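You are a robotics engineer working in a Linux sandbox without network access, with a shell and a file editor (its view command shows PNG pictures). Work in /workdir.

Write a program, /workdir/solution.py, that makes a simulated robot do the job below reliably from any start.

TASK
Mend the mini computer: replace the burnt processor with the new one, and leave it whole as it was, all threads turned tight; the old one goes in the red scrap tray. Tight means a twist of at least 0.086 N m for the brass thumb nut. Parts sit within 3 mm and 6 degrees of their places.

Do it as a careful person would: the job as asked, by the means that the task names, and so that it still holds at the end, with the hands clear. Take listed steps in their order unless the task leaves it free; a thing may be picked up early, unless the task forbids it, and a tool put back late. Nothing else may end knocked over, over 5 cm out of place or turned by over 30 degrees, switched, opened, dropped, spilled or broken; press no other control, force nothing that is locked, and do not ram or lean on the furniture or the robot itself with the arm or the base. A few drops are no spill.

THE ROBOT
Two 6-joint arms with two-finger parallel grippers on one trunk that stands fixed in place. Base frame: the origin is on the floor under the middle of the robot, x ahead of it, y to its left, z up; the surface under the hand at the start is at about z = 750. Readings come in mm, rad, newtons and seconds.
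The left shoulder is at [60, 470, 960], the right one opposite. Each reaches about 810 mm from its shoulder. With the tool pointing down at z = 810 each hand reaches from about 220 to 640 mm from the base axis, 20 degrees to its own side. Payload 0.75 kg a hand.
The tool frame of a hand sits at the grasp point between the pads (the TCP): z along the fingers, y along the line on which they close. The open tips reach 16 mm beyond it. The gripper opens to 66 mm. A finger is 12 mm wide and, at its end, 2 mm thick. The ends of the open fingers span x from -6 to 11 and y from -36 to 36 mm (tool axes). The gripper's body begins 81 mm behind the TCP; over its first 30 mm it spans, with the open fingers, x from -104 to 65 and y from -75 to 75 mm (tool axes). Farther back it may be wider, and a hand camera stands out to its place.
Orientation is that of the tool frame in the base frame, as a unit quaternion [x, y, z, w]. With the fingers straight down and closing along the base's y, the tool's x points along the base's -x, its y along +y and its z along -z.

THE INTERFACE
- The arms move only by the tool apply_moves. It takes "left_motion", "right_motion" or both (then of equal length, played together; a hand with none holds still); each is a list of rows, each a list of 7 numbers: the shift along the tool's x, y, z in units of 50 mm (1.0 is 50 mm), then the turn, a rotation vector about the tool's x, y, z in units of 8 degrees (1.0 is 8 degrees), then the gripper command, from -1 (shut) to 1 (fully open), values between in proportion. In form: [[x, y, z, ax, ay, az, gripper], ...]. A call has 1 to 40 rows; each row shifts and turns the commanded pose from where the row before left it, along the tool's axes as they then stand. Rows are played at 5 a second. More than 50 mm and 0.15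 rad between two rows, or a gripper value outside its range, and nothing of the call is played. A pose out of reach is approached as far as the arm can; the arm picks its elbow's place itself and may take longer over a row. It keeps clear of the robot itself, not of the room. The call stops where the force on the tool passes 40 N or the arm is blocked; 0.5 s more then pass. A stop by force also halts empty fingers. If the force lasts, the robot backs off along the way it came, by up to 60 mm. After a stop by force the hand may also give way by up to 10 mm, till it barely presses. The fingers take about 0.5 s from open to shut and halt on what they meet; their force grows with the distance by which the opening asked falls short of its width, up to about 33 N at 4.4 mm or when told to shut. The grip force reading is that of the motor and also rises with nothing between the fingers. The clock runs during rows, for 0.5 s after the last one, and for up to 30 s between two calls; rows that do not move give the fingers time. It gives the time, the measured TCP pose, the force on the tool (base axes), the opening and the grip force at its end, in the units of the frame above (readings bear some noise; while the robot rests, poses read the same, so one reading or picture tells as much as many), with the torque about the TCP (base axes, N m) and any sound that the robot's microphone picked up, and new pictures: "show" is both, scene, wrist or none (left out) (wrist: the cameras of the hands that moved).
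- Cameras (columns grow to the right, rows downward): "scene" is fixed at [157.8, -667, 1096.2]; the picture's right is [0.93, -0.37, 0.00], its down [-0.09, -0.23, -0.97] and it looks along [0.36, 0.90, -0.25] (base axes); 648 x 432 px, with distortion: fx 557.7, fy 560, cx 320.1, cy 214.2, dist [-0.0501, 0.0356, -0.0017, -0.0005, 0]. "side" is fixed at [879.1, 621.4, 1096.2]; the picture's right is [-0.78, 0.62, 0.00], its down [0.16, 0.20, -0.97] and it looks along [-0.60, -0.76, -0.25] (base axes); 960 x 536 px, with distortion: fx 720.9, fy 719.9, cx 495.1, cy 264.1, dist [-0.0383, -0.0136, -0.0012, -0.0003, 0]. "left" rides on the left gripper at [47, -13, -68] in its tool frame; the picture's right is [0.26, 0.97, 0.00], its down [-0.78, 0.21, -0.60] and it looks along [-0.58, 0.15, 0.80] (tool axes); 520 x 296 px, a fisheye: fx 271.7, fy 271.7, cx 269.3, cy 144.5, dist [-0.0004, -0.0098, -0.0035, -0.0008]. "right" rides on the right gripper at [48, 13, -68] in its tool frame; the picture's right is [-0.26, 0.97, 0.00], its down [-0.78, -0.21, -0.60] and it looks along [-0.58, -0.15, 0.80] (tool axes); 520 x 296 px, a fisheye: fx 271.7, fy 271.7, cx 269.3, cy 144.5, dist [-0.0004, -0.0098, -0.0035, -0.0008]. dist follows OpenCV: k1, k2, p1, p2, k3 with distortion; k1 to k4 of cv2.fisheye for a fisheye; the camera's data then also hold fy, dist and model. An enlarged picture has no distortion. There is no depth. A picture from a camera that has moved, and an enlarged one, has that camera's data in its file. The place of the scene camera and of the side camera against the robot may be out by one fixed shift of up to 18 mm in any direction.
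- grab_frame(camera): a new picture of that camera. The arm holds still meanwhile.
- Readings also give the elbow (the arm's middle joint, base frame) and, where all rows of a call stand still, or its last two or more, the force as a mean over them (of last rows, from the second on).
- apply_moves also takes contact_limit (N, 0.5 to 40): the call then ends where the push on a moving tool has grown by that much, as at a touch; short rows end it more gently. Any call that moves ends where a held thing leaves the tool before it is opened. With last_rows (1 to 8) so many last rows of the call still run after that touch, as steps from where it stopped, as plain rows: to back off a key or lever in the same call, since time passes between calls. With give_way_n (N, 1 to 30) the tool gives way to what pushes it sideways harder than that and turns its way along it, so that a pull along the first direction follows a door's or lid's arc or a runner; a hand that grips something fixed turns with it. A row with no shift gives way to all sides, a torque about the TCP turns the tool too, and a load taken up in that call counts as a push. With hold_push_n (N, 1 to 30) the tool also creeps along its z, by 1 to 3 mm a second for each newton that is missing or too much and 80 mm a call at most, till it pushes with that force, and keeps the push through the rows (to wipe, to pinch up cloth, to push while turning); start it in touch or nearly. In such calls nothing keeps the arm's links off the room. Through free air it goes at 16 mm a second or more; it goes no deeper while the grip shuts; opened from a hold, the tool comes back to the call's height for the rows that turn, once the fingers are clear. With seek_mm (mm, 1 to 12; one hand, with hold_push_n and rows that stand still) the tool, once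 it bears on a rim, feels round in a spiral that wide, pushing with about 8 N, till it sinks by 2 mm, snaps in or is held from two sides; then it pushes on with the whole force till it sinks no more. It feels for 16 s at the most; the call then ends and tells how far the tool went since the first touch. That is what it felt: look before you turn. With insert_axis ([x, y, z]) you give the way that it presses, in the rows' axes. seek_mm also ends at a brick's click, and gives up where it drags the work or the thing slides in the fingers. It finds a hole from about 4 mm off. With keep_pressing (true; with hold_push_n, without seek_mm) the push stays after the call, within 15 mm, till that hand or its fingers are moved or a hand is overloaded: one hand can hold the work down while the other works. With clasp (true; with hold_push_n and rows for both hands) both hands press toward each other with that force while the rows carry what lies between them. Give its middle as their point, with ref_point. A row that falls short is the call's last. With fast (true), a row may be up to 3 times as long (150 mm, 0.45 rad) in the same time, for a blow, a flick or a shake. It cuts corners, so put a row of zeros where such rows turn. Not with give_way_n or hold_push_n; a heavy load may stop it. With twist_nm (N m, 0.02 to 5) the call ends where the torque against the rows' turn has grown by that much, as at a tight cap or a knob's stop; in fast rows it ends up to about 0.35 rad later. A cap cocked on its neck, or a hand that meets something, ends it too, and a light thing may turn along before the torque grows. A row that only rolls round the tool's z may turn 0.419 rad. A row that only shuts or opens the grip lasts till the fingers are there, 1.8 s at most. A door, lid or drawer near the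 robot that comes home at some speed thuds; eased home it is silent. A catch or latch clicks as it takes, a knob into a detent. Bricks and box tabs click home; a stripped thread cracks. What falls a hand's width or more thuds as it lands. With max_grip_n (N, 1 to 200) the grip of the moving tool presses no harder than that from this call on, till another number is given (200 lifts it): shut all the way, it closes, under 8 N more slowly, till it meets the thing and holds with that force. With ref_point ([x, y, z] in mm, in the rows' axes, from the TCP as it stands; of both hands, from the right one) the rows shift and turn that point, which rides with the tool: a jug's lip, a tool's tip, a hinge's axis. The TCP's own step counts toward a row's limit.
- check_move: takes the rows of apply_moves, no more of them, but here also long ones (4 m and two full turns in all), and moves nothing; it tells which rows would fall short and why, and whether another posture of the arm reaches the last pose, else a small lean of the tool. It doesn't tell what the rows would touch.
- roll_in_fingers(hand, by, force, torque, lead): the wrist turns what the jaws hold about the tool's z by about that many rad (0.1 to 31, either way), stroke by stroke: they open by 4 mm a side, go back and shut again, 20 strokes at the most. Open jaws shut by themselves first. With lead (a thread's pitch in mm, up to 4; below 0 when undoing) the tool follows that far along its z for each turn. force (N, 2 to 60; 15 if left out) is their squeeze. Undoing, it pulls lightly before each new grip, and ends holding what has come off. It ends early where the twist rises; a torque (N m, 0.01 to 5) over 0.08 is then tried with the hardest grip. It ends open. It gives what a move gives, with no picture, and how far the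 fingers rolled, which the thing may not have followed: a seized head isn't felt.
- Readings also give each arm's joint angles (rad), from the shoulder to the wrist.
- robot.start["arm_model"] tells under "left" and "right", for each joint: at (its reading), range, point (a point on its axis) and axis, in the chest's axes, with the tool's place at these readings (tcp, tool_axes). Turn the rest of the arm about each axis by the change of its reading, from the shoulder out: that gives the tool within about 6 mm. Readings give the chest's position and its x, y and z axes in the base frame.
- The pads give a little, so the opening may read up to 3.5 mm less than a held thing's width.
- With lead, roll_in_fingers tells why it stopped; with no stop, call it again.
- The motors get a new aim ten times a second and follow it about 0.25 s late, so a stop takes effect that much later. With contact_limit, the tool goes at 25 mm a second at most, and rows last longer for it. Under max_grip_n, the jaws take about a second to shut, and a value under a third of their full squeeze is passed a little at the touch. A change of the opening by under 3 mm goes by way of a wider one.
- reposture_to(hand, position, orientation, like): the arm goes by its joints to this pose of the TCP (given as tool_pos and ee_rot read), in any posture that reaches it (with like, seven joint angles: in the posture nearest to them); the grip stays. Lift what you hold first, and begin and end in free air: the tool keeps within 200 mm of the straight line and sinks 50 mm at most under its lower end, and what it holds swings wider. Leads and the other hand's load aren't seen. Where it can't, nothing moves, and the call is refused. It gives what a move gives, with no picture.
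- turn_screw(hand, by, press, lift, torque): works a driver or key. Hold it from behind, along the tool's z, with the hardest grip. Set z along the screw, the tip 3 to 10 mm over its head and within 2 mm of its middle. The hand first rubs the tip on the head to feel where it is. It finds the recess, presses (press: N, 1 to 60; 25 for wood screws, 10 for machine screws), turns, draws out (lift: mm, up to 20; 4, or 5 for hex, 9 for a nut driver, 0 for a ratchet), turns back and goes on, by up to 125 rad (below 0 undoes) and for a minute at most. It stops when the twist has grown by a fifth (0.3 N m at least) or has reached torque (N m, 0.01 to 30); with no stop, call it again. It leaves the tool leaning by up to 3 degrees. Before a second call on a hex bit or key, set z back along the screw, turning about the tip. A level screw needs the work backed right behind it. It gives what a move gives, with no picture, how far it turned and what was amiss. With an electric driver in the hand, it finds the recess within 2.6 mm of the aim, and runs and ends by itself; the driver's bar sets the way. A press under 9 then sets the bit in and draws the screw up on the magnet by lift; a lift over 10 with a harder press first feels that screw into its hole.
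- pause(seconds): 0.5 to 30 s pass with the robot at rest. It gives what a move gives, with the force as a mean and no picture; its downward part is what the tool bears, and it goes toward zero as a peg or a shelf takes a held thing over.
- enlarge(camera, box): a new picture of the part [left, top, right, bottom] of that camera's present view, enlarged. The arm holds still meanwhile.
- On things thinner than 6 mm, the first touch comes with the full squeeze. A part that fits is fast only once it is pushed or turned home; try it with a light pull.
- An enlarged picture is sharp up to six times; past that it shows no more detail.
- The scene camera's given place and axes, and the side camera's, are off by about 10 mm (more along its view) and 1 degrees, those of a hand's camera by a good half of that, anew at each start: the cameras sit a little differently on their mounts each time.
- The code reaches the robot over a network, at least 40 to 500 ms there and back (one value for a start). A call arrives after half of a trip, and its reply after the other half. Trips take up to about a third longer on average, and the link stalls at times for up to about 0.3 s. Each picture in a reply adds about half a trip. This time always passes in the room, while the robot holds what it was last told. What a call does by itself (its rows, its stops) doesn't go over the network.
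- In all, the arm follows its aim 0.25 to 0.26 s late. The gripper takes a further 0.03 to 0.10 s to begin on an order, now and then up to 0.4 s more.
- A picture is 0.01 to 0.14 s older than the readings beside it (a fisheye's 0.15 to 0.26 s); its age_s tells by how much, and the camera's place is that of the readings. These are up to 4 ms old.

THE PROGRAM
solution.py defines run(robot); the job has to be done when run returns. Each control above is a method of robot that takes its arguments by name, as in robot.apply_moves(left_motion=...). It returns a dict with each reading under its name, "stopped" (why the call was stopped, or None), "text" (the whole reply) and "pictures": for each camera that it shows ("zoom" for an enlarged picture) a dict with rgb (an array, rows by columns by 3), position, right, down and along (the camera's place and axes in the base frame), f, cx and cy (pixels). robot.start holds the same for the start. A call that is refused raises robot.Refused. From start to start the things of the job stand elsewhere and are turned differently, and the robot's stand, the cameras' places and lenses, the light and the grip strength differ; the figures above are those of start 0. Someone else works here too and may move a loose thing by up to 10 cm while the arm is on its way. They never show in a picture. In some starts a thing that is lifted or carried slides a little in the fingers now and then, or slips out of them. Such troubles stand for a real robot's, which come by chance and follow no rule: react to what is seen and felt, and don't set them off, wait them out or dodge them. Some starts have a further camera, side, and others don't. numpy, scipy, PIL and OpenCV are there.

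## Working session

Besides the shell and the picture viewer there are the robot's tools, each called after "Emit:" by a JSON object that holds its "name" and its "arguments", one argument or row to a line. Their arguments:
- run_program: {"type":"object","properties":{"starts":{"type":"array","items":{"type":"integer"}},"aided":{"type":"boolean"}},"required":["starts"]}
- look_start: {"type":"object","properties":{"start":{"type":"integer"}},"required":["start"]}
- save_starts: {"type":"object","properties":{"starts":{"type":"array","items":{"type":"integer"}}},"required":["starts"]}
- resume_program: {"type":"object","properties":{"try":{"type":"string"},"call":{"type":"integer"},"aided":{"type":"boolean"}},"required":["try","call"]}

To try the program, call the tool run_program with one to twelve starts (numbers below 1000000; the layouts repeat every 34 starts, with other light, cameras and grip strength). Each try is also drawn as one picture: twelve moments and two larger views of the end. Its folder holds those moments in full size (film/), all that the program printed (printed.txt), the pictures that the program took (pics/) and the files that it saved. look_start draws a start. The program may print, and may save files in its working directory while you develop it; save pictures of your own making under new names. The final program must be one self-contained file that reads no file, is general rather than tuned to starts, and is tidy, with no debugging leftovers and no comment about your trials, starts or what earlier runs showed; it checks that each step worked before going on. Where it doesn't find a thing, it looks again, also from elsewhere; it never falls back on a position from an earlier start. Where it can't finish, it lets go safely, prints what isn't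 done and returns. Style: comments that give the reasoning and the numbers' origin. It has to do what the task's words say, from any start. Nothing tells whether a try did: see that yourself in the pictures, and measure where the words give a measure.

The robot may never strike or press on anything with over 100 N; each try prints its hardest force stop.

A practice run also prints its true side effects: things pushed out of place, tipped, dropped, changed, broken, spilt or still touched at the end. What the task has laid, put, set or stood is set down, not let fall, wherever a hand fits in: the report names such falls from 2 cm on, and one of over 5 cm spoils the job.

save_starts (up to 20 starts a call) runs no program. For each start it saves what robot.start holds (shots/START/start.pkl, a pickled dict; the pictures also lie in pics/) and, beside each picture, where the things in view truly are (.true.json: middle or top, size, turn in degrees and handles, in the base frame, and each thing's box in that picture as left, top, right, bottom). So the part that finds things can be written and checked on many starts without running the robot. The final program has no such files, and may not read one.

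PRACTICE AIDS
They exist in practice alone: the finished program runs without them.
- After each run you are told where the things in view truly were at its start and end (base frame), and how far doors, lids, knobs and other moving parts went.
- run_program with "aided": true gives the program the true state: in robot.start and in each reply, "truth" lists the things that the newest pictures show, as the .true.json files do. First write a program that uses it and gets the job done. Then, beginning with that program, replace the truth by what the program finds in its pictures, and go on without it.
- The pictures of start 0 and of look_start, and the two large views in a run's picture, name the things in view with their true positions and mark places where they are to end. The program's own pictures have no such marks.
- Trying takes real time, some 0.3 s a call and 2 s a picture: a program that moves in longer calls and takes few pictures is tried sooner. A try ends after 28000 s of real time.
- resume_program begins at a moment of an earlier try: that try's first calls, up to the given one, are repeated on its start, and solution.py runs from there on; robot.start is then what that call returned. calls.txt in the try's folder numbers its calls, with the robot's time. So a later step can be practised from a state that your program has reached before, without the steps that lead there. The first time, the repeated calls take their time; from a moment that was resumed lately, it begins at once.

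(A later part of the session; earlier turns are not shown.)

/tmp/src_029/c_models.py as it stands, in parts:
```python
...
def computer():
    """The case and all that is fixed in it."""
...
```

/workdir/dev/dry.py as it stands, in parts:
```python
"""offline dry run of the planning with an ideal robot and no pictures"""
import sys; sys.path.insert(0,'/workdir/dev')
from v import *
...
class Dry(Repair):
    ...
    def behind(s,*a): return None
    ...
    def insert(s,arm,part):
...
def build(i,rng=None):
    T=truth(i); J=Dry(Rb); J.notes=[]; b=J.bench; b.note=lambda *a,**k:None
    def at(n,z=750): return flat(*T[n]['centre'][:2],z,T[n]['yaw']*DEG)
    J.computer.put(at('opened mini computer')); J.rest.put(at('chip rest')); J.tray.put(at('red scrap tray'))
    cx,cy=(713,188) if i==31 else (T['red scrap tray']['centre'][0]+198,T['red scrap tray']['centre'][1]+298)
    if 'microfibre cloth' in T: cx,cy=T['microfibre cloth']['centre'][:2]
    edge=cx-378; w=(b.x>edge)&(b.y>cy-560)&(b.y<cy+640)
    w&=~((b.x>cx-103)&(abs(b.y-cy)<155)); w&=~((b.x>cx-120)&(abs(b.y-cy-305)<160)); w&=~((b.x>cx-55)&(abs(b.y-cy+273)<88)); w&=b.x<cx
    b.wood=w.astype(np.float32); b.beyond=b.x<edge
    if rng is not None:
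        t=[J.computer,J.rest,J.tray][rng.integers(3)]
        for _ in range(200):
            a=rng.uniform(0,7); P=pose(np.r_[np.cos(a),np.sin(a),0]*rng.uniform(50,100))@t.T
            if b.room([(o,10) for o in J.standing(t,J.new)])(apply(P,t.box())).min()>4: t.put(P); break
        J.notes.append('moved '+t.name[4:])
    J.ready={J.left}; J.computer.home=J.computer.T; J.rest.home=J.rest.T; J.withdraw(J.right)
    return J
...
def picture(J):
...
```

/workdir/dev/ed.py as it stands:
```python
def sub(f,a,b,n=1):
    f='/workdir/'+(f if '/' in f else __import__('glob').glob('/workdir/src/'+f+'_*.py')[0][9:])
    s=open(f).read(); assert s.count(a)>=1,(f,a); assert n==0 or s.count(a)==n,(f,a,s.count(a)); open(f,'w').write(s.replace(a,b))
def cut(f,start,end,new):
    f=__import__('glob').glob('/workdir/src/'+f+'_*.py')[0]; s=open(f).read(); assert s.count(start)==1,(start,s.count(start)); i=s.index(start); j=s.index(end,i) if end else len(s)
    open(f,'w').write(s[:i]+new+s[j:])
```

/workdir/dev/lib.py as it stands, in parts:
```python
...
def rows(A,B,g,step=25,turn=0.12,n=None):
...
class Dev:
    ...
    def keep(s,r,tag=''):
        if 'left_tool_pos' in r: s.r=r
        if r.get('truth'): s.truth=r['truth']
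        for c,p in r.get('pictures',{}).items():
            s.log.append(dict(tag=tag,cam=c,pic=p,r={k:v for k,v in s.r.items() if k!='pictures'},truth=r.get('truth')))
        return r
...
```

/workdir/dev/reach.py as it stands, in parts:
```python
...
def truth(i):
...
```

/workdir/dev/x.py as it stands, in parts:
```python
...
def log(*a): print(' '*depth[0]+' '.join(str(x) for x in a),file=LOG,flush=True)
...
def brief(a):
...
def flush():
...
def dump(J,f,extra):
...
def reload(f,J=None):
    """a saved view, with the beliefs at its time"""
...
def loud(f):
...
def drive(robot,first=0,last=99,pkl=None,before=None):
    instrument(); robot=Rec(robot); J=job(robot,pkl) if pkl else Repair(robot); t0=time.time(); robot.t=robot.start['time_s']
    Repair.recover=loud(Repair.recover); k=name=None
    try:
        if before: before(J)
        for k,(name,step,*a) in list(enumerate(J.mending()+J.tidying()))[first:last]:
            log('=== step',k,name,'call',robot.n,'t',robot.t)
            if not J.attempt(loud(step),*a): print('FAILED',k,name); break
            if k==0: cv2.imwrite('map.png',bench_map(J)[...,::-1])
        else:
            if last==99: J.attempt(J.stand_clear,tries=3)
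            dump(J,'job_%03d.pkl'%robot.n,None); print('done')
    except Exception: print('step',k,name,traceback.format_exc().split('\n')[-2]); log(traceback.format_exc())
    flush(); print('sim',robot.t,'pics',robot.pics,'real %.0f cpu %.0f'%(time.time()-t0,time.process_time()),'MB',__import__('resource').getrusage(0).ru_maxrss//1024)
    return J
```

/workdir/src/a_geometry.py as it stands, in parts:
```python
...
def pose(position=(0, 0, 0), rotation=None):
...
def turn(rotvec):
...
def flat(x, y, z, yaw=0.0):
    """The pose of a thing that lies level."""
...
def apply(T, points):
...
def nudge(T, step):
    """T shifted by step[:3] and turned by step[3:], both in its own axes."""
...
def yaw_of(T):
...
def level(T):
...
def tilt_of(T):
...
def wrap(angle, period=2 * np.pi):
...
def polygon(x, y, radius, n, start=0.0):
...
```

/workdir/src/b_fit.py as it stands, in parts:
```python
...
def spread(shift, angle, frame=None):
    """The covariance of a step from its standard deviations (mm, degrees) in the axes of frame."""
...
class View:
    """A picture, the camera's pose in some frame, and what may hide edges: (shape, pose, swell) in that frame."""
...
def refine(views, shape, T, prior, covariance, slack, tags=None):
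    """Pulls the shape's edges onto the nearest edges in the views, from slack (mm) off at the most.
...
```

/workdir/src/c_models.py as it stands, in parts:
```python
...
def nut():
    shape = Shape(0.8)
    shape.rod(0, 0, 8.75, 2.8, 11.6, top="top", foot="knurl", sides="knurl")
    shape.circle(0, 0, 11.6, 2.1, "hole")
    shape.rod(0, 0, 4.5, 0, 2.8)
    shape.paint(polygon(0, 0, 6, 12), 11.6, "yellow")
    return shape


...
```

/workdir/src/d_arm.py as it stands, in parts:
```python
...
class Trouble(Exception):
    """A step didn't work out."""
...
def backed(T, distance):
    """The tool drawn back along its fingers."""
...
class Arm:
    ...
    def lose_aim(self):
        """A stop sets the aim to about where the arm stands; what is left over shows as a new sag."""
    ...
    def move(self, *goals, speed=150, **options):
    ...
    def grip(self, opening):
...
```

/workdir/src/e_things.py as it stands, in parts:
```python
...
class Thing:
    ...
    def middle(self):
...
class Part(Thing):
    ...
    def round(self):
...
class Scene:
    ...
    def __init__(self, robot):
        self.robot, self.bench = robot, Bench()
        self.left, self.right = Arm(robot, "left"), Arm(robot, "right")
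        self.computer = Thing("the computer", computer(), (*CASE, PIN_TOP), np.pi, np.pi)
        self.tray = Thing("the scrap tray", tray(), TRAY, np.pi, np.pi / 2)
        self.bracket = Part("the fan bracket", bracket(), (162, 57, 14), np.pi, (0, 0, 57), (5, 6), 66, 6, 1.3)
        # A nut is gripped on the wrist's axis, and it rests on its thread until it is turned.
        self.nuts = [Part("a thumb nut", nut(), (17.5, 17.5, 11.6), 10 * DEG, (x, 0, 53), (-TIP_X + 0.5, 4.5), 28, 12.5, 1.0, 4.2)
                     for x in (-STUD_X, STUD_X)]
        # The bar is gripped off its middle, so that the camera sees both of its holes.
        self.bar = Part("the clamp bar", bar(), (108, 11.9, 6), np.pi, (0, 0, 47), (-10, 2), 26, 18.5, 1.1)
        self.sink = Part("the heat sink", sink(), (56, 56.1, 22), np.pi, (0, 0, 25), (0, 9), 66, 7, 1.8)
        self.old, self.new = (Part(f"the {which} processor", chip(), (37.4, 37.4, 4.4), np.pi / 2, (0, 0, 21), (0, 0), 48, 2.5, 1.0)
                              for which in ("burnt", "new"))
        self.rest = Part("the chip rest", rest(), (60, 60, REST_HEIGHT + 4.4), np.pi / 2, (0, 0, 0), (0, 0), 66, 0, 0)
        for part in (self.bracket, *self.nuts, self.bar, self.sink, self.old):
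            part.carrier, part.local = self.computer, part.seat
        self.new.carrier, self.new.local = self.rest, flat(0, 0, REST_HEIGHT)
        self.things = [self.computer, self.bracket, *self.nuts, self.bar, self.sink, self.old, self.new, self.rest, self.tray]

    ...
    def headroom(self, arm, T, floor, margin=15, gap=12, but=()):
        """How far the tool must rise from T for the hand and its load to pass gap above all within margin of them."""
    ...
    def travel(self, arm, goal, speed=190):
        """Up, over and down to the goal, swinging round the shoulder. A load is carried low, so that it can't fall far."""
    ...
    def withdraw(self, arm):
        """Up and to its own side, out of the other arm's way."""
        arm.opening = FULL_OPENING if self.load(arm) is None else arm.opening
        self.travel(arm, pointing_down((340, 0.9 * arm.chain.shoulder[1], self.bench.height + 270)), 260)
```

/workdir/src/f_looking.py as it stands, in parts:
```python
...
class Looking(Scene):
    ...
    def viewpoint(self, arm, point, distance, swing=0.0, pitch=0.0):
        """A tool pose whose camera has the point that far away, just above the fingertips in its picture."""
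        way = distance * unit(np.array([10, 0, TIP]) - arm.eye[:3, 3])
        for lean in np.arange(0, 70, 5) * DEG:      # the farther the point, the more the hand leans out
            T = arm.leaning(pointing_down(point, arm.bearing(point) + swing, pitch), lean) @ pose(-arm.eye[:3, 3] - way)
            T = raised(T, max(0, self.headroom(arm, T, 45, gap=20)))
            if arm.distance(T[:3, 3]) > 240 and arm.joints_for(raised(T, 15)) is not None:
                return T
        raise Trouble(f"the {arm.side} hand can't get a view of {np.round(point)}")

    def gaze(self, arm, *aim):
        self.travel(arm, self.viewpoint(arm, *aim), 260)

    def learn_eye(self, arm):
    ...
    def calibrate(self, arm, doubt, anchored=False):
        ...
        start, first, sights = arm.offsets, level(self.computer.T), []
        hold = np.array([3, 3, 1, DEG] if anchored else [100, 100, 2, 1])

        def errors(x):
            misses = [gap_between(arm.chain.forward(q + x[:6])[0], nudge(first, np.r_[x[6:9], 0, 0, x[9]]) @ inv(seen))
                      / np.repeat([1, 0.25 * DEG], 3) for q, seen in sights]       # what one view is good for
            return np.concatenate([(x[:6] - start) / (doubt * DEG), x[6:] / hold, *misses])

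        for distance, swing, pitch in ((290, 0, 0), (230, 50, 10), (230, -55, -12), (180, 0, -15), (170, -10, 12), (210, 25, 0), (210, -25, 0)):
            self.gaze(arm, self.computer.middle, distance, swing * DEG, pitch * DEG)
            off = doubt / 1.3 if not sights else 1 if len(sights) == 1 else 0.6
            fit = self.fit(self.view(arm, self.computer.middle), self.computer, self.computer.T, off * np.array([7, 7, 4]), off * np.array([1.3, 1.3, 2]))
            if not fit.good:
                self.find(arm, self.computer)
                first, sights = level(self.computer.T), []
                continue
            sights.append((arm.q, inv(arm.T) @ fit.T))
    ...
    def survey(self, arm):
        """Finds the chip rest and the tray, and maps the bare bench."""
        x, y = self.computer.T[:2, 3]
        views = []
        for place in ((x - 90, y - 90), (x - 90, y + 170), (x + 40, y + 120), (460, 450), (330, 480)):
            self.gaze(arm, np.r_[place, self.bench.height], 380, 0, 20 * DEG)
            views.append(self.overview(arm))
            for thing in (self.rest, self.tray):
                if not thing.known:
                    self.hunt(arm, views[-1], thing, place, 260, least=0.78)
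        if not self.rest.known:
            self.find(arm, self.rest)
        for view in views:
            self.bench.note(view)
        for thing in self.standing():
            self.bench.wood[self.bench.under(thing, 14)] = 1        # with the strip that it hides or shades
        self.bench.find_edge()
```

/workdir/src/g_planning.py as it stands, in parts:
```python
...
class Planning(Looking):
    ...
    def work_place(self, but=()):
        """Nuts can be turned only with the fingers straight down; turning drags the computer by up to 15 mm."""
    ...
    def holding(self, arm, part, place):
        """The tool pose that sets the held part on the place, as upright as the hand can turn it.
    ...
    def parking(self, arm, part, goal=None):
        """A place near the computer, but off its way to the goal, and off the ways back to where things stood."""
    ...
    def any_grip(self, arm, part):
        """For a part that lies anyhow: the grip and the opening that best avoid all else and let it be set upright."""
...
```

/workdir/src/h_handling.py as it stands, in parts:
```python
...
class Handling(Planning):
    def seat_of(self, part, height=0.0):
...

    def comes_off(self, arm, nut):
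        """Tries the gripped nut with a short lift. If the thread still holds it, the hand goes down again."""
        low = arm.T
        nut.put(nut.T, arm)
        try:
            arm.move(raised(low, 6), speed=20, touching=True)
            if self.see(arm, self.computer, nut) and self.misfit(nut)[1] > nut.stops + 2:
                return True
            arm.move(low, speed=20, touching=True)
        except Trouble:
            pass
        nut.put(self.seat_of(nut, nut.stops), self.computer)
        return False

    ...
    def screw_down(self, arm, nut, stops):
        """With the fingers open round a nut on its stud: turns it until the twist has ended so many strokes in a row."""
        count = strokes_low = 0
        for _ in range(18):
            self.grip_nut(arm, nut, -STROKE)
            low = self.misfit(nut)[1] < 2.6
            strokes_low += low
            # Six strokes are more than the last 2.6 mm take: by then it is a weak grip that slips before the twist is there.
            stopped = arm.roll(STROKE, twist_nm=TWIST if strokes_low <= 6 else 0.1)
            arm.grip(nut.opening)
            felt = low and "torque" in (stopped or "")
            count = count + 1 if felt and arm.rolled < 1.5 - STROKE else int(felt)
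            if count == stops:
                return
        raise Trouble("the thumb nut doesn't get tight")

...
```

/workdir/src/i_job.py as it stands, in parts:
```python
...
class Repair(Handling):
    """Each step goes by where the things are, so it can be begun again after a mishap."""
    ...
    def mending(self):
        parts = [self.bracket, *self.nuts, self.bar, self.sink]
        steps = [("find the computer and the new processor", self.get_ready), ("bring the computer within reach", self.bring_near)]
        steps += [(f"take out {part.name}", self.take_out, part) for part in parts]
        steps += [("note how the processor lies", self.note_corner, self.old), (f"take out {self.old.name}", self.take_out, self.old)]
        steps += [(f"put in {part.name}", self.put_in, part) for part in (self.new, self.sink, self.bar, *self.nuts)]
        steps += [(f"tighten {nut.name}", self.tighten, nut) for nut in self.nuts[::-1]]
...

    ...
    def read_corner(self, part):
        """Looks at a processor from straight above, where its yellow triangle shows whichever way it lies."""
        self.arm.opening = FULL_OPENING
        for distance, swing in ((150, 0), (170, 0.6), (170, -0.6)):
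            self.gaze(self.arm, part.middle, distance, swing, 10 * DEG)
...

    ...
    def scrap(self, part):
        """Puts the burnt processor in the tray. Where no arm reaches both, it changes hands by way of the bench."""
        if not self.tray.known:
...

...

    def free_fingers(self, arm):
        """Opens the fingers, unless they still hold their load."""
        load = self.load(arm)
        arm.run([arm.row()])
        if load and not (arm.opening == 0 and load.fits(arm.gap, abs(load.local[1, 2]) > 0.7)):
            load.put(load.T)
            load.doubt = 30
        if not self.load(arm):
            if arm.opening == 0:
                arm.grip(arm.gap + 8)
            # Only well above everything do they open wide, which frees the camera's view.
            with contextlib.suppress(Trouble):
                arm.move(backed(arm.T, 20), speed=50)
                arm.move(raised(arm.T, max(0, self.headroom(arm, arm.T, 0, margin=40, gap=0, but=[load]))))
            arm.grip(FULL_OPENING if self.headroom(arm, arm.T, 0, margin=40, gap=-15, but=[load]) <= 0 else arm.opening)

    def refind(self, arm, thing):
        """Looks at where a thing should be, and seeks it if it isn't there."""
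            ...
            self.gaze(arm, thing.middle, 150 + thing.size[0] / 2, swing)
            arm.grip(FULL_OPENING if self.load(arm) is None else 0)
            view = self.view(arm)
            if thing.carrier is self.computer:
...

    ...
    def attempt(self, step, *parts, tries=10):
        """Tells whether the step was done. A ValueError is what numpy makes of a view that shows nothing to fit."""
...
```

```bash
cd /workdir; cat > /tmp/e3.py <<'E'
import sys,re; sys.path.insert(0,'/workdir/dev')
from ed import sub,cut
cut('i','    def free_fingers(self','    def refind','''    def free_fingers(self, arm):
        """Opens the fingers a little and draws them back, unless they still hold their load."""
        load = self.load(arm)
        arm.run([arm.row()])
        if load and not (arm.opening == 0 and load.fits(arm.gap, abs(load.local[1, 2]) > 0.7)):
            load.put(load.T)
            load.doubt = 60
        if self.load(arm) is None:
            if arm.opening == 0:
                arm.grip(arm.gap + 8)
            with contextlib.suppress(Trouble):
                arm.move(backed(arm.T, 20), speed=50)

''')
sub('i','''            arm.grip(FULL_OPENING if self.load(arm) is None else 0)
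''','')
sub('i','''        self.arm.opening = FULL_OPENING
        for distance''','''        for distance''')
sub('f','''        self.travel(arm, self.viewpoint(arm, *aim), 260)
''','''        """Takes the camera to a viewpoint. Empty fingers open wide there, to free its view."""
        self.travel(arm, self.viewpoint(arm, *aim), 260)
        if self.load(arm) is None and arm.opening < FULL_OPENING:
            arm.grip(FULL_OPENING)
''')
sub('f',"self.headroom(arm, T, 45, gap=20)","self.headroom(arm, T, 45, margin=15 + (FULL_OPENING - arm.opening) / 2, gap=20)")
sub('e','''        arm.opening = FULL_OPENING if self.load(arm) is None else arm.opening
''','')
open('/workdir/src/f_looking.py','a').write('''
    def steady_view(self, arm, point, distance, swing):
        """A view of a point. If it shows the computer, that tells the camera's pose better than the joints do."""
        self.gaze(arm, point, distance, swing, 10 * DEG)
        view = self.view(arm)
        fit = self.fit(view, self.computer, self.computer.T, (3, 3, 1.5), (0.6, 0.6, 2))
        if fit.good and fit.count > 250:
            shift = self.computer.T @ inv(fit.T)
            view = View(view.picture, shift @ view.camera, [(shape, shift @ T, swell) for shape, T, swell in view.hiders])
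        return view

    def seek(self, arm, part):
        pass
''')
sub('c','''    shape.rod(0, 0, 4.5, 0, 2.8)
''','''    shape.rod(0, 0, 4.5, 0, 2.8, foot="hub")
''')
E
python /tmp/e3.py
cat > dev/drops.py <<'E'
"""dev: induced drops, and a truth-seeded seek that saves labelled views"""
from x import *
import v as V
NAMES={'the fan bracket':'fan bracket','a thumb nut':'nut','the clamp bar':'clamp bar','the heat sink':'heat sink','the burnt processor':'burnt','the new processor':'new','the chip rest':'chip rest'}
def true_of(J,part):
    R=J.robot; c=[t for t in R.truth if t['name']=='opened mini computer']
    if c: J.tc=c[0]
    ts=[t for t in R.truth if NAMES[part.name] in t['name'] and 'centre' in t and 'tilt' in t]
    yaw=J.tc['yaw']*DEG; yaw+=np.pi*round(wrap(yaw_of(J.computer.T)-yaw)/np.pi)
    M=level(J.computer.T)@inv(flat(*J.tc['centre'][:2],750,yaw))
    if part.round:
        o=[n for n in J.nuts if n is not part][0]; ts=[t for t in ts if np.linalg.norm(apply(M,t['centre'])-o.middle)>10]
    return (ts[0],M) if ts else (None,M)
def label(J,part,views):
    t,M=true_of(J,part); log('TRUTH',t and {k:t[k] for k in('name','centre','yaw','tilt')})
    if t is None: return None
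    fits=[]; hv=[J.behind(v,part) for v in views]
    for az in np.arange(0,6.28,np.pi/8 if t['tilt']>2 else 9):
        R=turn(t['tilt']*DEG*np.array([np.cos(az),np.sin(az),0])); x=R[:,0]
        R=R@turn((0,0,t['yaw']*DEG-np.arctan2(x[1],x[0])))
        T=M@pose(t['centre'],R)@pose((0,0,-part.size[2]/2))
        fits.append(refine(hv,part.shape,T,T,spread(3,(5,5,3)),3))
    f=max(fits,key=lambda f:f.score); f=refine(hv,part.shape,f.T,f.T,spread(2,4),1.5)
    log('LABEL %.2f/%d'%(f.score,f.count),brief(inv(J.computer.T)@f.T),'tilt %.0f'%(tilt_of(f.T)/DEG)); return f.T
def true_seek(J,arm,part):
    part.put(part.T); part.doubt=60; last=part.T; p=np.r_[part.middle[:2],J.bench.height+20]; views=[]; ns=[]; seen=[]
    def look(p,d,s):
        views.append(J.steady_view(arm,p,d,s*DEG)); ns.append(J.robot.n); t,M=true_of(J,part)
        if t: seen.append((t,M))
    for s in(-45,0,45): look(p,250,s)
    for q in polygon(*p[:2],150,5):
        if seen: break
        try: look(np.r_[q,p[2]],300,0)
        except Trouble: pass
    if not seen: raise Trouble('not in truth')
    p=apply(seen[-1][1],seen[-1][0]['centre'])
    for s in(40,-40): look(p,150+part.size[0]/2,s)
    T=label(J,part,views[-2:])
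    pickle.dump(dict(part=J.things.index(part),ns=ns,T=T,last=last,cams=[v.camera for v in views],truth=seen[-1],computer=J.computer.T),open('drop_%03d.pkl'%ns[0],'wb'))
    if T is None: raise Trouble('not in truth')
    flush.__globals__['PEND'][0][2].append((part.shape,T))
    over=np.all(np.abs(apply(inv(J.computer.T),apply(T,(0,0,part.size[2]/2)))[:2])<CASE/2+5)
    if part.period>1 and not part.round:
        T=min((T@flat(0,0,0,a) for a in np.arange(0,6.28,part.period)),key=lambda X:abs(wrap(yaw_of(X)-yaw_of(J.computer.T))))
    part.put(T,J.computer if over else None)
class Dropper:
    """opens the fingers in a random row of a carry"""
    def __init__(s,J,seed):
        s.J=J; s.rng=np.random.default_rng(seed); s.left=0; s.rate=1/7; s.near=120; run=Arm.run
        def hooked(arm,rows,**k):
            load=J.load(arm)
            if not(load and s.left>0 and arm.opening==0 and len(rows)>2 and load is not J.rest and 'twist_nm' not in k and not s.busy()): return run(arm,rows,**k)
            T=arm.T
            for i,r in enumerate(rows[:-1]):
                T=nudge(T,np.r_[np.array(r[:3])*50,np.array(r[3:6])*8*DEG]); P=T@load.local; d=np.linalg.norm(P[:2,3]-J.computer.T[:2,3])
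                off=np.linalg.norm(P[:2,3]-J.seat_of(load)[:2,3]); high=P[2,3]-J.seat_of(load)[2,3]
                w=(0.25*(high>load.catch-3) if off<6 else 2.0 if d<s.near else 0.6*load.round)*(P[2,3]>J.bench.height+15)
                if s.rng.random()<s.rate*w:
                    g=2*min(arm.gap+7,66)/66-1; rows=rows[:i]+[x[:6]+[g] for x in rows[i:i+3]]+[[0]*6+[g]]
                    run(arm,rows[:40]); arm.run=lambda *a,**k:run(arm,*a,**k); arm.lose_aim()
                    try: arm.run([arm.row()])
                    finally: del arm.run
                    s.left-=1; log('DROP',load.name,'at',(inv(J.computer.T)@P)[:3,3].round(),'gap',arm.gap); return 'dropped on purpose'
            return run(arm,rows,**k)
        Arm.run=hooked
    def busy(s): return any(f.name in('comes_off',) for f in traceback.extract_stack())
def campaign(robot,plan,minutes=45,truth=True):
    if truth: Repair.seek=true_seek
    t0=time.time(); J=drive(robot,0,2); D=Dropper(J,int(abs(robot.start['left_tool_pos'][0])*10)); out=[]
    c=[t for t in J.robot.truth or [] if t['name']=='opened mini computer']
    J.tc=c[0] if c else None
    try:
        for step,part,n in plan(J):
            if time.time()-t0>minutes*60: break
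            log('=== step',step.__name__,brief(part),'call',J.robot.n,'t',J.robot.t); D.left=n
            ok=J.attempt(loud(step),part); out.append('%s:%s%d%s'%(step.__name__[:3],brief(part)[:6],n-D.left,'' if ok else 'FAILED'))
            if not ok: break
    except Exception: print(traceback.format_exc().split('\n')[-2]); log(traceback.format_exc())
    flush(); print(*out,'sim',J.robot.t,'MB',__import__('resource').getrusage(0).ru_maxrss//1024)
E
cat > solution.py <<'E'
import sys; sys.path.insert(0,'/workdir/dev')
from drops import *
def plan(J):
    o,i=J.take_out,J.put_in
    return [(o,J.bracket,1),(i,J.bracket,1),(o,J.bracket,0),(o,J.nuts[0],2),(o,J.nuts[1],2),(o,J.bar,2),(o,J.sink,2),(J.note_corner,J.old,0),(o,J.old,2),(i,J.new,1),(i,J.sink,1),(i,J.bar,1),(i,J.nuts[0],1),(i,J.nuts[1],1)]
def run(robot): campaign(robot,plan,48)
E
python dev/dry.py 0 1 3; cat > /tmp/t.py <<'E'
import sys; sys.path.insert(0,'/workdir/dev')
from dry import *
J=build(5); a=J.left
for part,T in [(J.nuts[0],pose((0,40,BOARD+8.75),turn((np.pi/2,0,0)))),(J.nuts[0],pose((20,-40,BOARD+11.6),turn((np.pi,0,0)))),(J.nuts[0],pose((0,37,BOARD+8.75),turn((0,np.pi/2,0)))),(J.bar,pose((0,42,27),turn((0.1,0.1,0)))),(J.old,pose((55,30,22),turn((0.2,0.1,0.5))))]:
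    part.put(J.computer.T@T,J.computer); t=time.time()
    try:
        g,o=J.any_grip(a,part); W=part.T@g; print(part.name,o,'tool z',W[:3,2],'in part',g[:3,2],g[:3,1],'%.1fs'%(time.time()-t))
        part.local=inv(g); part.carrier=a; t=time.time(); p=J.parking(a,part); H=J.holding(a,part,p); print('  tilt after',tilt_of(H@part.local)/DEG,H[:3,2],'%.1fs'%(time.time()-t))
    except Trouble as e: print(part.name,e)
    part.carrier,part.local=J.computer,part.seat
E
python /tmp/t.py
```

```text
1 ok ['slide 94/0', 'studs 550', 'slide 100/0', 'rest back 4', 'over 516 565'] 9s
3 ok ['studs 569'] 3s
a thumb nut 27.5 tool z [-0.23  0.04 -0.97] in part [-0.   -0.97  0.23] [-1.  0. -0.] 0.8s
  tilt after 63.33333333333333 [-0.45 -0.46 -0.77] 0.9s
a thumb nut 27.5 tool z [ 0.56 -0.31 -0.77] in part [ 0.22 -0.6   0.77] [-0.94 -0.34  0.  ] 1.2s
  tilt after 100.0 [-0.19  0.61 -0.77] 0.5s
a thumb nut 16.6 tool z [-0.23  0.04 -0.97] in part [ 0.97 -0.23 -0.  ] [-0.  0. -1.] 0.6s
  tilt after 90.0 [ 0.  0. -1.] 0.1s
the clamp bar 16.9 tool z [ 0.06 -0.24 -0.97] in part [ 0.33  0.   -0.95] [-0. -1.  0.] 0.3s
  tilt after 0.0 [-0.18  0.27 -0.95] 0.1s
the burnt processor 47.4 tool z [ 0.27 -0.15 -0.95] in part [ 0.28  0.   -0.96] [-0. -1.  0.] 0.7s
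  tilt after 0.0 [-0.26  0.09 -0.96] 0.2s
```

```bash
cd /workdir; cat > /tmp/t.py <<'E'
import sys; sys.path.insert(0,'/workdir/dev')
import resource; M=lambda:resource.getrusage(0).ru_maxrss//1024
from x import *
print(M())
J,v,d=reload('runs/029_start40/053_v.pkl' if os.path.exists('runs/029_start40/053_v.pkl') else sorted(glob.glob('runs/029_start40/*_v.pkl'))[20]); print(M(),v.picture.rgb.shape)
t=time.time(); f=J.fit(v,J.computer,J.computer.T,20,3); print(M(),f.score,time.time()-t)
t=time.time(); f=J.fit(v,J.computer,J.computer.T,(3,3,1.5),(.6,.6,2)); print(M(),f.score,time.time()-t)
import dry
J=dry.build(19); print(M()); J.work_place(); print(M())
a=J.left; part=J.nuts[0]; part.put(J.computer.T@pose((20,-40,BOARD+11.6),turn((np.pi,0,0))),J.computer); 
try: J.any_grip(a,part)
except Trouble: pass
print(M())
E
python /tmp/t.py
```

```text
94
112 (520, 520, 3)
167 0.8835535989025668 1.1790978908538818
169 0.8851644102717983 0.1701669692993164
169
196
196
```

Emit:
{"name": "run_program", "arguments": {
  "starts": [3,4,5,6,8,9,13,19,21,26,27,31],
  "aided": true
}}

```text
start 3: the program ran to its end; ended at 852 s after 585 calls; force stops 0; side effects: none; picture: runs/031_start3/film.png
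truly, at the start (base frame, mm): opened mini computer middle [452.0, 75.0, 787.0], turned -149.0 degrees; new processor middle [406.0, 260.0, 764.0], turned -79.0 degrees; finned heat sink middle [452.0, 75.0, 786.0], turned -149.0 degrees; blue clamp bar middle [452.0, 75.0, 800.0], turned -149.0 degrees; brass thumb nut middle [492.0, 99.0, 809.0], turned -149.0 degrees; brass thumb nut middle [413.0, 51.0, 809.0], turned -149.0 degrees; fan bracket middle [452.0, 75.0, 814.0], turned -149.0 degrees; red scrap tray top [465.0, -160.0, 754.0], turned -90.0 degrees; red scrap tray middle [465.0, -160.0, 761.0], turned -90.0 degrees; kitchen scale tare button middle [634.0, -190.0, 769.0], slid to -0.0 (shut 0.0, open 2.0); chip rest middle [406.0, 260.0, 756.0], turned -79.0 degrees; tools drawer middle [494.0, 10.0, 587.0], slid to 0.0 (shut 0.0, open 380.0); kitchen scale middle [720.0, -135.0, 759.0], turned -90.0 degrees
truly, at the end (base frame, mm): opened mini computer middle [440.0, 85.0, 787.0], turned -148.0 degrees; new processor middle [406.0, 260.0, 764.0], turned -79.0 degrees; finned heat sink middle [440.0, 85.0, 786.0], turned -148.0 degrees; blue clamp bar middle [438.0, 93.0, 803.0], turned -150.0 degrees; brass thumb nut middle [354.0, 160.0, 756.0], turned -103.0 degrees; brass thumb nut middle [343.0, 216.0, 756.0], turned 73.0 degrees; fan bracket middle [388.0, 385.0, 757.0], turned 166.0 degrees; red scrap tray top [465.0, -160.0, 754.0], turned -90.0 degrees; chip rest middle [406.0, 260.0, 756.0], turned -79.0 degrees; microfibre cloth middle [663.0, 138.0, 753.0]; red scrap tray middle [465.0, -160.0, 761.0], turned -90.0 degrees; tools drawer middle [494.0, 10.0, 587.0], slid to 0.0 (shut 0.0, open 380.0); kitchen scale tare button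 middle [634.0, -190.0, 769.0], slid to -0.0 (shut 0.0, open 2.0); kitchen scale middle [720.0, -135.0, 759.0], turned -90.0 degrees; steel screw dish middle [800.0, 200.0, 765.0], turned -90.0 degrees; cables drawer middle [494.0, 10.0, 497.0], slid to 0.0 (shut 0.0, open 380.0)
truly, parts that move: kitchen scale tare button slides from 0 (shut) to 2 (open) mm: -0 at the start, -0 to -0 on the way, -0 at the end; tools drawer slides from 0 (shut) to 380 (open) mm: 0 at the start, 0 to 0 on the way, 0 at the end; cables drawer slides from 0 (shut) to 380 (open) mm: 0 at the start, 0 to 0 on the way, 0 at the end
done
sim 48.2 pics 17 real 64 cpu 10 MB 237
Setback: the left arm was stopped: dropped on purpose.
Setback: the left arm was stopped: stopped in row 6 (left hand): the held thing left the tool; the commanded pose is now the measured one.
Setback: the left arm was stopped: dropped on purpose.
Setback: the left arm was stopped: dropped on purpose.
Setback: the left arm was stopped: dropped on purpose.
Setback: a thumb nut isn't seen where it should be.
Setback: the left arm was stopped: dropped on purpose.
Setback: the left arm was stopped: dropped on purpose.
Setback: the left arm was stopped: dropped on purpose.
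Setback: not enough values to unpack (expected 3, got 0).
Setback: not enough values to unpack (expected 3, got 0).
Setback: not enough values to unpack (expected 3, got 0).
Setback: not enough values to unpack (expected 3, got 0).
Setback: not enough values to unpack (expected 3, got 0).
Setback: not enough values to unpack (expected 3, got 0).
Setback: not enough values to unpack (expected 3, got 0).
Setback: not enough values to unpack (expected 3, got 0).
Setback: not enough values to unpack (expected 3, got 0).
tak:fan br1 put:fan br1 tak:fan br0 tak:nut02 tak:nut12 tak:clamp 1FAILED sim 851.3 MB 441

start 4: the program ran to its end; ended at 686 s after 456 calls; force stops 6, the hardest at 60 N; side effects: none; picture: runs/031_start4/film.png
truly, at the start (base frame, mm): opened mini computer middle [425.0, 152.0, 787.0], turned -79.0 degrees; new processor middle [322.0, 311.0, 764.0], turned -119.0 degrees; finned heat sink middle [425.0, 152.0, 786.0], turned -79.0 degrees; blue clamp bar middle [425.0, 152.0, 800.0], turned -79.0 degrees; fan bracket middle [425.0, 152.0, 814.0], turned -79.0 degrees; red scrap tray top [415.0, -60.0, 754.0], turned -90.0 degrees; red scrap tray middle [415.0, -60.0, 761.0], turned -90.0 degrees; chip rest middle [322.0, 311.0, 756.0], turned -119.0 degrees; kitchen scale tare button middle [584.0, -90.0, 769.0], slid to -0.0 (shut 0.0, open 2.0); microfibre cloth middle [613.0, 238.0, 753.0]; kitchen scale middle [670.0, -35.0, 759.0], turned -90.0 degrees; laptop bottom cover middle [610.0, 543.0, 752.0], turned -95.0 degrees
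truly, at the end (base frame, mm): opened mini computer middle [404.0, 255.0, 787.0], turned -57.0 degrees; new processor middle [314.0, 333.0, 764.0], turned -132.0 degrees; finned heat sink middle [404.0, 255.0, 786.0], turned -57.0 degrees; blue clamp bar middle [403.0, 255.0, 809.0], turned -59.0 degrees; brass thumb nut middle [279.0, 214.0, 756.0], turned 50.0 degrees; brass thumb nut middle [329.0, 133.0, 759.0], turned 41.0 degrees; fan bracket middle [366.0, 444.0, 757.0], turned -5.0 degrees; red scrap tray top [415.0, -60.0, 754.0], turned -90.0 degrees; chip rest middle [313.0, 340.0, 756.0], turned -133.0 degrees; red scrap tray middle [415.0, -60.0, 761.0], turned -90.0 degrees; tools drawer middle [444.0, 110.0, 587.0], slid to 0.0 (shut 0.0, open 380.0); microfibre cloth middle [613.0, 238.0, 753.0]; kitchen scale tare button middle [584.0, -90.0, 769.0], slid to -0.0 (shut 0.0, open 2.0); cables drawer middle [444.0, 110.0, 497.0], slid to 0.0 (shut 0.0, open 380.0); kitchen scale middle [670.0, -35.0, 759.0], turned -90.0 degrees
truly, parts that move: kitchen scale tare button slides from 0 (shut) to 2 (open) mm: -0 at the start, -0 to -0 on the way, -0 at the end; fume fan switch slides from 0 (shut) to 12 (open) mm: 0 at the start, 0 to 0 on the way, 0 at the end; fume fan rotor turns from 0 (shut) to 360 (open) degrees: -0 at the start, -0 to -0 on the way, -0 at the end; tools drawer slides from 0 (shut) to 380 (open) mm: 0 at the start, 0 to 0 on the way, 0 at the end; cables drawer slides from 0 (shut) to 380 (open) mm: 0 at the start, 0 to 0 on the way, 0 at the end
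done
sim 55.1 pics 21 real 69 cpu 10 MB 227
Setback: the left arm was stopped: dropped on purpose.
Setback: the left arm was stopped: dropped on purpose.
Setback: the left arm was stopped: stopped in row 3 (left hand): the force on the tool passed its limit at 44 N (the readings are from after the stop); the commanded pose is now the measured one.
Setback: the left arm was stopped: stopped in row 5 (left hand): the force on the tool passed its limit at 60 N (the readings are from after the stop); the commanded pose is now the measured one.
Setback: the left arm was stopped: stopped in row 4 (left hand): the force on the tool passed its limit at 40 N (the readings are from after the stop); the commanded pose is now the measured one.
Setback: the left arm was stopped: stopped in row 7 (left hand): the force on the tool passed its limit at 40 N (the readings are from after the stop); the commanded pose is now the measured one.
Setback: the left arm was stopped: stopped in row 4 (left hand): the force on the tool passed its limit at 43 N (the readings are from after the stop); the commanded pose is now the measured one.
Setback: the left arm was stopped: stopped in row 4 (left hand): the force on the tool passed its limit at 50 N (the readings are from after the stop); the commanded pose is now the measured one.
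Setback: something is in the way of the fan bracket.
Setback: the left arm was stopped: dropped on purpose.
Setback: the left arm was stopped: dropped on purpose.
Setback: the left arm was stopped: dropped on purpose.
Setback: the left arm was stopped: dropped on purpose.
Setback: a thumb nut isn't seen where it should be.
Setback: the left arm was stopped: out of reach.
Setback: a thumb nut isn't seen where it should be.
Setback: the left hand can't get at a thumb nut.
Setback: the left hand can't get at a thumb nut.
Setback: the left hand can't get at a thumb nut.
Setback: the left hand can't get at a thumb nut.
Setback: the left hand can't get at a thumb nut.
tak:fan br1 put:fan br1 tak:fan br0 tak:nut02 tak:nut12FAILED sim 685.7 MB 440

start 5: the program ran to its end; ended at 899 s after 627 calls; force stops 1, the hardest at 43 N; side effects: none; picture: runs/031_start5/film.png
truly, at the start (base frame, mm): opened mini computer middle [451.0, 179.0, 787.0], turned -99.0 degrees; new processor middle [391.0, 360.0, 764.0], turned -91.0 degrees; finned heat sink middle [451.0, 179.0, 786.0], turned -99.0 degrees; blue clamp bar middle [451.0, 179.0, 800.0], turned -99.0 degrees; brass thumb nut middle [458.0, 224.0, 809.0], turned -99.0 degrees; brass thumb nut middle [444.0, 134.0, 809.0], turned -99.0 degrees; fan bracket middle [451.0, 179.0, 814.0], turned -99.0 degrees; red scrap tray top [465.0, -60.0, 754.0], turned -90.0 degrees; red scrap tray middle [465.0, -60.0, 761.0], turned -90.0 degrees; chip rest middle [391.0, 360.0, 756.0], turned -91.0 degrees; kitchen scale tare button middle [634.0, -90.0, 769.0], slid to -0.0 (shut 0.0, open 2.0); kitchen scale middle [720.0, -35.0, 759.0], turned -90.0 degrees; microfibre cloth middle [663.0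, 238.0, 753.0]
truly, at the end (base frame, mm): 
truly, parts that move: kitchen scale tare button slides from 0 (shut) to 2 (open) mm: -0 at the start, -0 to -0 on the way, -0 at the end; fume fan switch slides from 0 (shut) to 12 (open) mm: 0 at the start, 0 to 0 on the way, 0 at the end; fume fan rotor turns from 0 (shut) to 360 (open) degrees: -0 at the start, -0 to -0 on the way, -0 at the end
done
sim 41.2 pics 16 real 54 cpu 8 MB 194
Setback: the left arm was stopped: dropped on purpose.
Setback: the left arm was stopped: dropped on purpose.
Setback: the left arm was stopped: dropped on purpose.
Setback: the left arm was stopped: dropped on purpose.
Setback: the left arm was stopped: dropped on purpose.
Setback: the left arm was stopped: dropped on purpose.
Setback: the left arm was stopped: dropped on purpose.
Setback: the left arm was stopped: dropped on purpose.
Setback: the clamp bar isn't seen where it should be.
Setback: the clamp bar isn't seen where it should be.
Setback: the left arm can't reach [413. 170. 820.].
Setback: the fingers didn't close on the clamp bar.
Setback: the clamp bar isn't seen where it should be.
Setback: the clamp bar isn't seen where it should be.
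Setback: the fingers didn't close on the clamp bar.
Setback: the left arm was stopped: stopped in row 2 (left hand): the force on the tool passed its limit at 43 N (the readings are from after the stop); the commanded pose is now the measured one.
tak:fan br1 put:fan br1 tak:fan br0 tak:nut02 tak:nut12 tak:clamp 2FAILED sim 898.9 MB 434

start 6: the program ran to its end; ended at 1463 s after 1076 calls; force stops 0; side effects: none; picture: runs/031_start6/film.png
truly, at the start (base frame, mm): opened mini computer middle [441.0, 93.0, 787.0], turned -103.0 degrees; new processor middle [391.0, 302.0, 764.0], turned -92.0 degrees; finned heat sink middle [441.0, 93.0, 786.0], turned -103.0 degrees; blue clamp bar middle [441.0, 93.0, 800.0], turned -103.0 degrees; fan bracket middle [441.0, 93.0, 814.0], turned -103.0 degrees; red scrap tray top [465.0, -110.0, 754.0], turned -90.0 degrees; chip rest middle [391.0, 302.0, 756.0], turned -92.0 degrees; red scrap tray middle [465.0, -110.0, 761.0], turned -90.0 degrees
truly, at the end (base frame, mm): opened mini computer middle [421.0, 98.0, 787.0], turned -97.0 degrees; new processor middle [420.0, 98.0, 773.0], turned -97.0 degrees; finned heat sink middle [420.0, 98.0, 786.0], turned -97.0 degrees; blue clamp bar middle [420.0, 98.0, 800.0], turned -97.0 degrees; brass thumb nut middle [426.0, 143.0, 809.0], turned 133.0 degrees; brass thumb nut middle [415.0, 52.0, 809.0], turned -14.0 degrees; fan bracket middle [380.0, 432.0, 757.0], turned -9.0 degrees; burnt processor middle [423.0, 232.0, 752.0], turned -74.0 degrees; red scrap tray top [465.0, -110.0, 754.0], turned -90.0 degrees; red scrap tray middle [465.0, -110.0, 761.0], turned -90.0 degrees; chip rest middle [390.0, 304.0, 756.0], turned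 -92.0 degrees; microfibre cloth middle [663.0, 188.0, 753.0]; kitchen scale tare button middle [634.0, -140.0, 769.0], slid to -0.0 (shut 0.0, open 2.0); kitchen scale middle [720.0, -85.0, 759.0], turned -90.0 degrees; cables drawer middle [494.0, 60.0, 497.0], slid to 0.0 (shut 0.0, open 380.0); steel screw dish middle [800.0, 250.0, 765.0], turned -90.0 degrees
truly, parts that move: kitchen scale tare button slides from 0 (shut) to 2 (open) mm: -0 at the start, -0 to -0 on the way, -0 at the end; drives drawer slides from 0 (shut) to 380 (open) mm: 0 at the start, 0 to 0 on the way, 0 at the end; fume fan switch slides from 0 (shut) to 12 (open) mm: 0 at the start, 0 to 0 on the way, 0 at the end; fume fan rotor turns from 0 (shut) to 360 (open) degrees: -0 at the start, -0 to -0 on the way, -0 at the end; cables drawer slides from 0 (shut) to 380 (open) mm: 0 at the start, 0 to 0 on the way, 0 at the end
done
sim 46.0 pics 18 real 63 cpu 9 MB 234
Setback: the left arm was stopped: dropped on purpose.
Setback: the left arm was stopped: dropped on purpose.
Setback: the left arm was stopped: dropped on purpose.
Setback: the left arm was stopped: dropped on purpose.
Setback: the left arm was stopped: dropped on purpose.
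Setback: the left arm was stopped: dropped on purpose.
Setback: the left arm was stopped: dropped on purpose.
Setback: the fingers didn't close on the clamp bar.
Setback: the left arm was stopped: dropped on purpose.
Setback: the left arm was stopped: dropped on purpose.
Setback: the left arm was stopped: dropped on purpose.
Setback: the left arm was stopped: stopped in row 8 (left hand): the held thing left the tool; the commanded pose is now the measured one.
Setback: the left arm was stopped: dropped on purpose.
Setback: the left arm was stopped: dropped on purpose.
Setback: the left arm was stopped: dropped on purpose.
Setback: the left arm was stopped: dropped on purpose.
Setback: the left arm was stopped: dropped on purpose.
Setback: the left arm was stopped: dropped on purpose.
Setback: the left arm was stopped: stopped in row 1 (left hand): the held thing left the tool; the commanded pose is now the measured one.
tak:fan br1 put:fan br1 tak:fan br0 tak:nut02 tak:nut12 tak:clamp 2 tak:heat s2 not:burnt 0 tak:burnt 2 put:new pr0 put:heat s1 put:clamp 1 put:nut01 put:nut11 sim 1463.1 MB 436

start 8: the program ran to its end; ended at 255 s after 202 calls; force stops 0; side effects: none; picture: runs/031_start8/film.png
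truly, at the start (base frame, mm): opened mini computer middle [459.0, -49.0, 787.0], turned -64.0 degrees; new processor middle [451.0, 173.0, 764.0], turned -83.0 degrees; finned heat sink middle [459.0, -49.0, 786.0], turned -64.0 degrees; blue clamp bar middle [459.0, -49.0, 800.0], turned -64.0 degrees; brass thumb nut middle [479.0, -91.0, 809.0], turned -64.0 degrees; fan bracket middle [459.0, -49.0, 814.0], turned -64.0 degrees; red scrap tray top [515.0, -260.0, 754.0], turned -90.0 degrees; red scrap tray middle [515.0, -260.0, 761.0], turned -90.0 degrees; kitchen scale tare button middle [684.0, -290.0, 769.0], slid to -0.0 (shut 0.0, open 2.0); chip rest middle [451.0, 173.0, 756.0], turned -83.0 degrees; kitchen scale middle [770.0, -235.0, 759.0], turned -90.0 degrees
truly, at the end (base frame, mm): opened mini computer middle [408.0, 84.0, 787.0], turned -84.0 degrees; new processor middle [390.0, 253.0, 764.0], turned -122.0 degrees; finned heat sink middle [408.0, 84.0, 786.0], turned -84.0 degrees; blue clamp bar middle [408.0, 84.0, 800.0], turned -84.0 degrees; brass thumb nut middle [403.0, 130.0, 809.0], turned -84.0 degrees; brass thumb nut middle [413.0, 38.0, 809.0], turned -84.0 degrees; fan bracket middle [450.0, 144.0, 801.0], turned -73.0 degrees; red scrap tray top [515.0, -260.0, 754.0], turned -90.0 degrees; chip rest middle [391.0, 254.0, 756.0], turned -122.0 degrees; red scrap tray middle [515.0, -260.0, 761.0], turned -90.0 degrees; microfibre cloth middle [713.0, 38.0, 753.0]; laptop bottom cover middle [710.0, 343.0, 752.0], turned -95.0 degrees
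truly, parts that move: kitchen scale tare button slides from 0 (shut) to 2 (open) mm: -0 at the start, -0 to -0 on the way, -0 at the end; tools drawer slides from 0 (shut) to 380 (open) mm: 0 at the start, 0 to 0 on the way, 0 at the end; cables drawer slides from 0 (shut) to 380 (open) mm: 0 at the start, 0 to 0 on the way, 0 at the end
done
sim 103.7 pics 30 real 130 cpu 16 MB 264
Setback: the left arm was stopped: dropped on purpose.
Setback: the left arm was stopped: dropped on purpose.
Setback: not enough values to unpack (expected 3, got 0).
Setback: not enough values to unpack (expected 3, got 0).
Setback: not enough values to unpack (expected 3, got 0).
Setback: not enough values to unpack (expected 3, got 0).
Setback: not enough values to unpack (expected 3, got 0).
Setback: not enough values to unpack (expected 3, got 0).
Setback: not enough values to unpack (expected 3, got 0).
Setback: not enough values to unpack (expected 3, got 0).
Setback: not enough values to unpack (expected 3, got 0).
tak:fan br1 put:fan br1FAILED sim 254.7 MB 441

start 9: the program ran to its end; ended at 1621 s after 1077 calls; force stops 2, the hardest at 65 N; side effects: none; picture: runs/031_start9/film.png
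truly, at the start (base frame, mm): opened mini computer middle [329.0, 122.0, 787.0], turned -91.0 degrees; new processor middle [470.0, 255.0, 764.0], turned -84.0 degrees; finned heat sink middle [329.0, 122.0, 786.0], turned -91.0 degrees; blue clamp bar middle [329.0, 122.0, 800.0], turned -91.0 degrees; fan bracket middle [329.0, 122.0, 814.0], turned -91.0 degrees; red scrap tray top [415.0, -110.0, 754.0], turned -90.0 degrees; red scrap tray middle [415.0, -110.0, 761.0], turned -90.0 degrees; chip rest middle [470.0, 255.0, 756.0], turned -84.0 degrees; kitchen scale tare button middle [584.0, -140.0, 769.0], slid to -0.0 (shut 0.0, open 2.0); laptop bottom cover middle [610.0, 493.0, 752.0], turned -95.0 degrees; microfibre cloth middle [613.0, 188.0, 753.0]; kitchen scale middle [670.0, -85.0, 759.0], turned -90.0 degrees
truly, at the end (base frame, mm): opened mini computer middle [326.0, 147.0, 787.0], turned -99.0 degrees; new processor middle [326.0, 146.0, 773.0], turned -99.0 degrees; finned heat sink middle [326.0, 147.0, 786.0], turned -100.0 degrees; blue clamp bar middle [326.0, 147.0, 800.0], turned -99.0 degrees; brass thumb nut middle [334.0, 192.0, 809.0], turned 168.0 degrees; brass thumb nut middle [319.0, 101.0, 809.0], turned -87.0 degrees; fan bracket middle [331.0, 334.0, 757.0], turned -14.0 degrees; burnt processor middle [469.0, 109.0, 752.0], turned -41.0 degrees; red scrap tray top [415.0, -110.0, 754.0], turned -90.0 degrees; chip rest middle [470.0, 255.0, 756.0], turned -84.0 degrees; red scrap tray middle [415.0, -110.0, 761.0], turned -90.0 degrees; tools drawer middle [444.0, 60.0, 587.0], slid to 0.0 (shut 0.0, open 380.0); microfibre cloth middle [613.0, 188.0, 753.0]; kitchen scale tare button middle [584.0, -140.0, 769.0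], slid to -0.0 (shut 0.0, open 2.0); cables drawer middle [444.0, 60.0, 497.0], slid to 0.0 (shut 0.0, open 380.0); kitchen scale middle [670.0, -85.0, 759.0], turned -90.0 degrees
truly, parts that move: kitchen scale tare button slides from 0 (shut) to 2 (open) mm: -0 at the start, -0 to -0 on the way, -0 at the end; fume fan switch slides from 0 (shut) to 12 (open) mm: 0 at the start, 0 to 0 on the way, 0 at the end; fume fan rotor turns from 0 (shut) to 360 (open) degrees: -0 at the start, -0 to -0 on the way, -0 at the end; tools drawer slides from 0 (shut) to 380 (open) mm: 0 at the start, 0 to 0 on the way, 0 at the end; cables drawer slides from 0 (shut) to 380 (open) mm: 0 at the start, 0 to 0 on the way, 0 at the end
done
sim 46.0 pics 16 real 59 cpu 9 MB 198
Setback: the left arm was stopped: dropped on purpose.
Setback: the left arm was stopped: dropped on purpose.
Setback: the fan bracket isn't seen where it should be.
Setback: the left arm was stopped: dropped on purpose.
Setback: the left arm was stopped: stopped in row 4 (left hand): the force on the tool passed its limit at 65 N (the readings are from after the stop); the commanded pose is now the measured one.
Setback: the left arm was stopped: dropped on purpose.
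Setback: the left arm was stopped: dropped on purpose.
Setback: the left arm was stopped: stopped in row 15 (left hand): the held thing left the tool; the commanded pose is now the measured one.
Setback: the left arm was stopped: dropped on purpose.
Setback: the left arm can't reach [460. 151. 785.].
Setback: the left arm was stopped: dropped on purpose.
Setback: the left arm was stopped: dropped on purpose.
Setback: the left arm was stopped: dropped on purpose.
Setback: the left arm was stopped: dropped on purpose.
Setback: the left arm was stopped: dropped on purpose.
Setback: the left arm was stopped: dropped on purpose.
Setback: the left arm was stopped: dropped on purpose.
Setback: the left arm was stopped: dropped on purpose.
Setback: the left arm was stopped: dropped on purpose.
Setback: the left arm was stopped: dropped on purpose.
tak:fan br1 put:fan br1 tak:fan br0 tak:nut02 tak:nut12 tak:clamp 2 tak:heat s2 not:burnt 0 tak:burnt 2 put:new pr1 put:heat s1 put:clamp 1 put:nut00 put:nut11 sim 1621.0 MB 433

start 13: the program ran to its end; ended at 314 s after 254 calls; force stops 0; side effects: none; picture: runs/031_start13/film.png
truly, at the start (base frame, mm): opened mini computer middle [374.0, 102.0, 787.0], turned -87.0 degrees; new processor middle [400.0, 277.0, 764.0], turned -118.0 degrees; finned heat sink middle [374.0, 102.0, 786.0], turned -87.0 degrees; blue clamp bar middle [374.0, 102.0, 800.0], turned -87.0 degrees; fan bracket middle [374.0, 102.0, 814.0], turned -87.0 degrees; red scrap tray top [378.0, -58.0, 754.0], turned -179.0 degrees; red scrap tray middle [378.0, -58.0, 761.0], turned -179.0 degrees; chip rest middle [400.0, 277.0, 756.0], turned -118.0 degrees; kitchen scale tare button middle [584.0, -190.0, 769.0],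 slid to -0.0 (shut 0.0, open 2.0); microfibre cloth middle [613.0, 138.0, 753.0]; kitchen scale middle [670.0, -135.0, 759.0], turned -90.0 degrees
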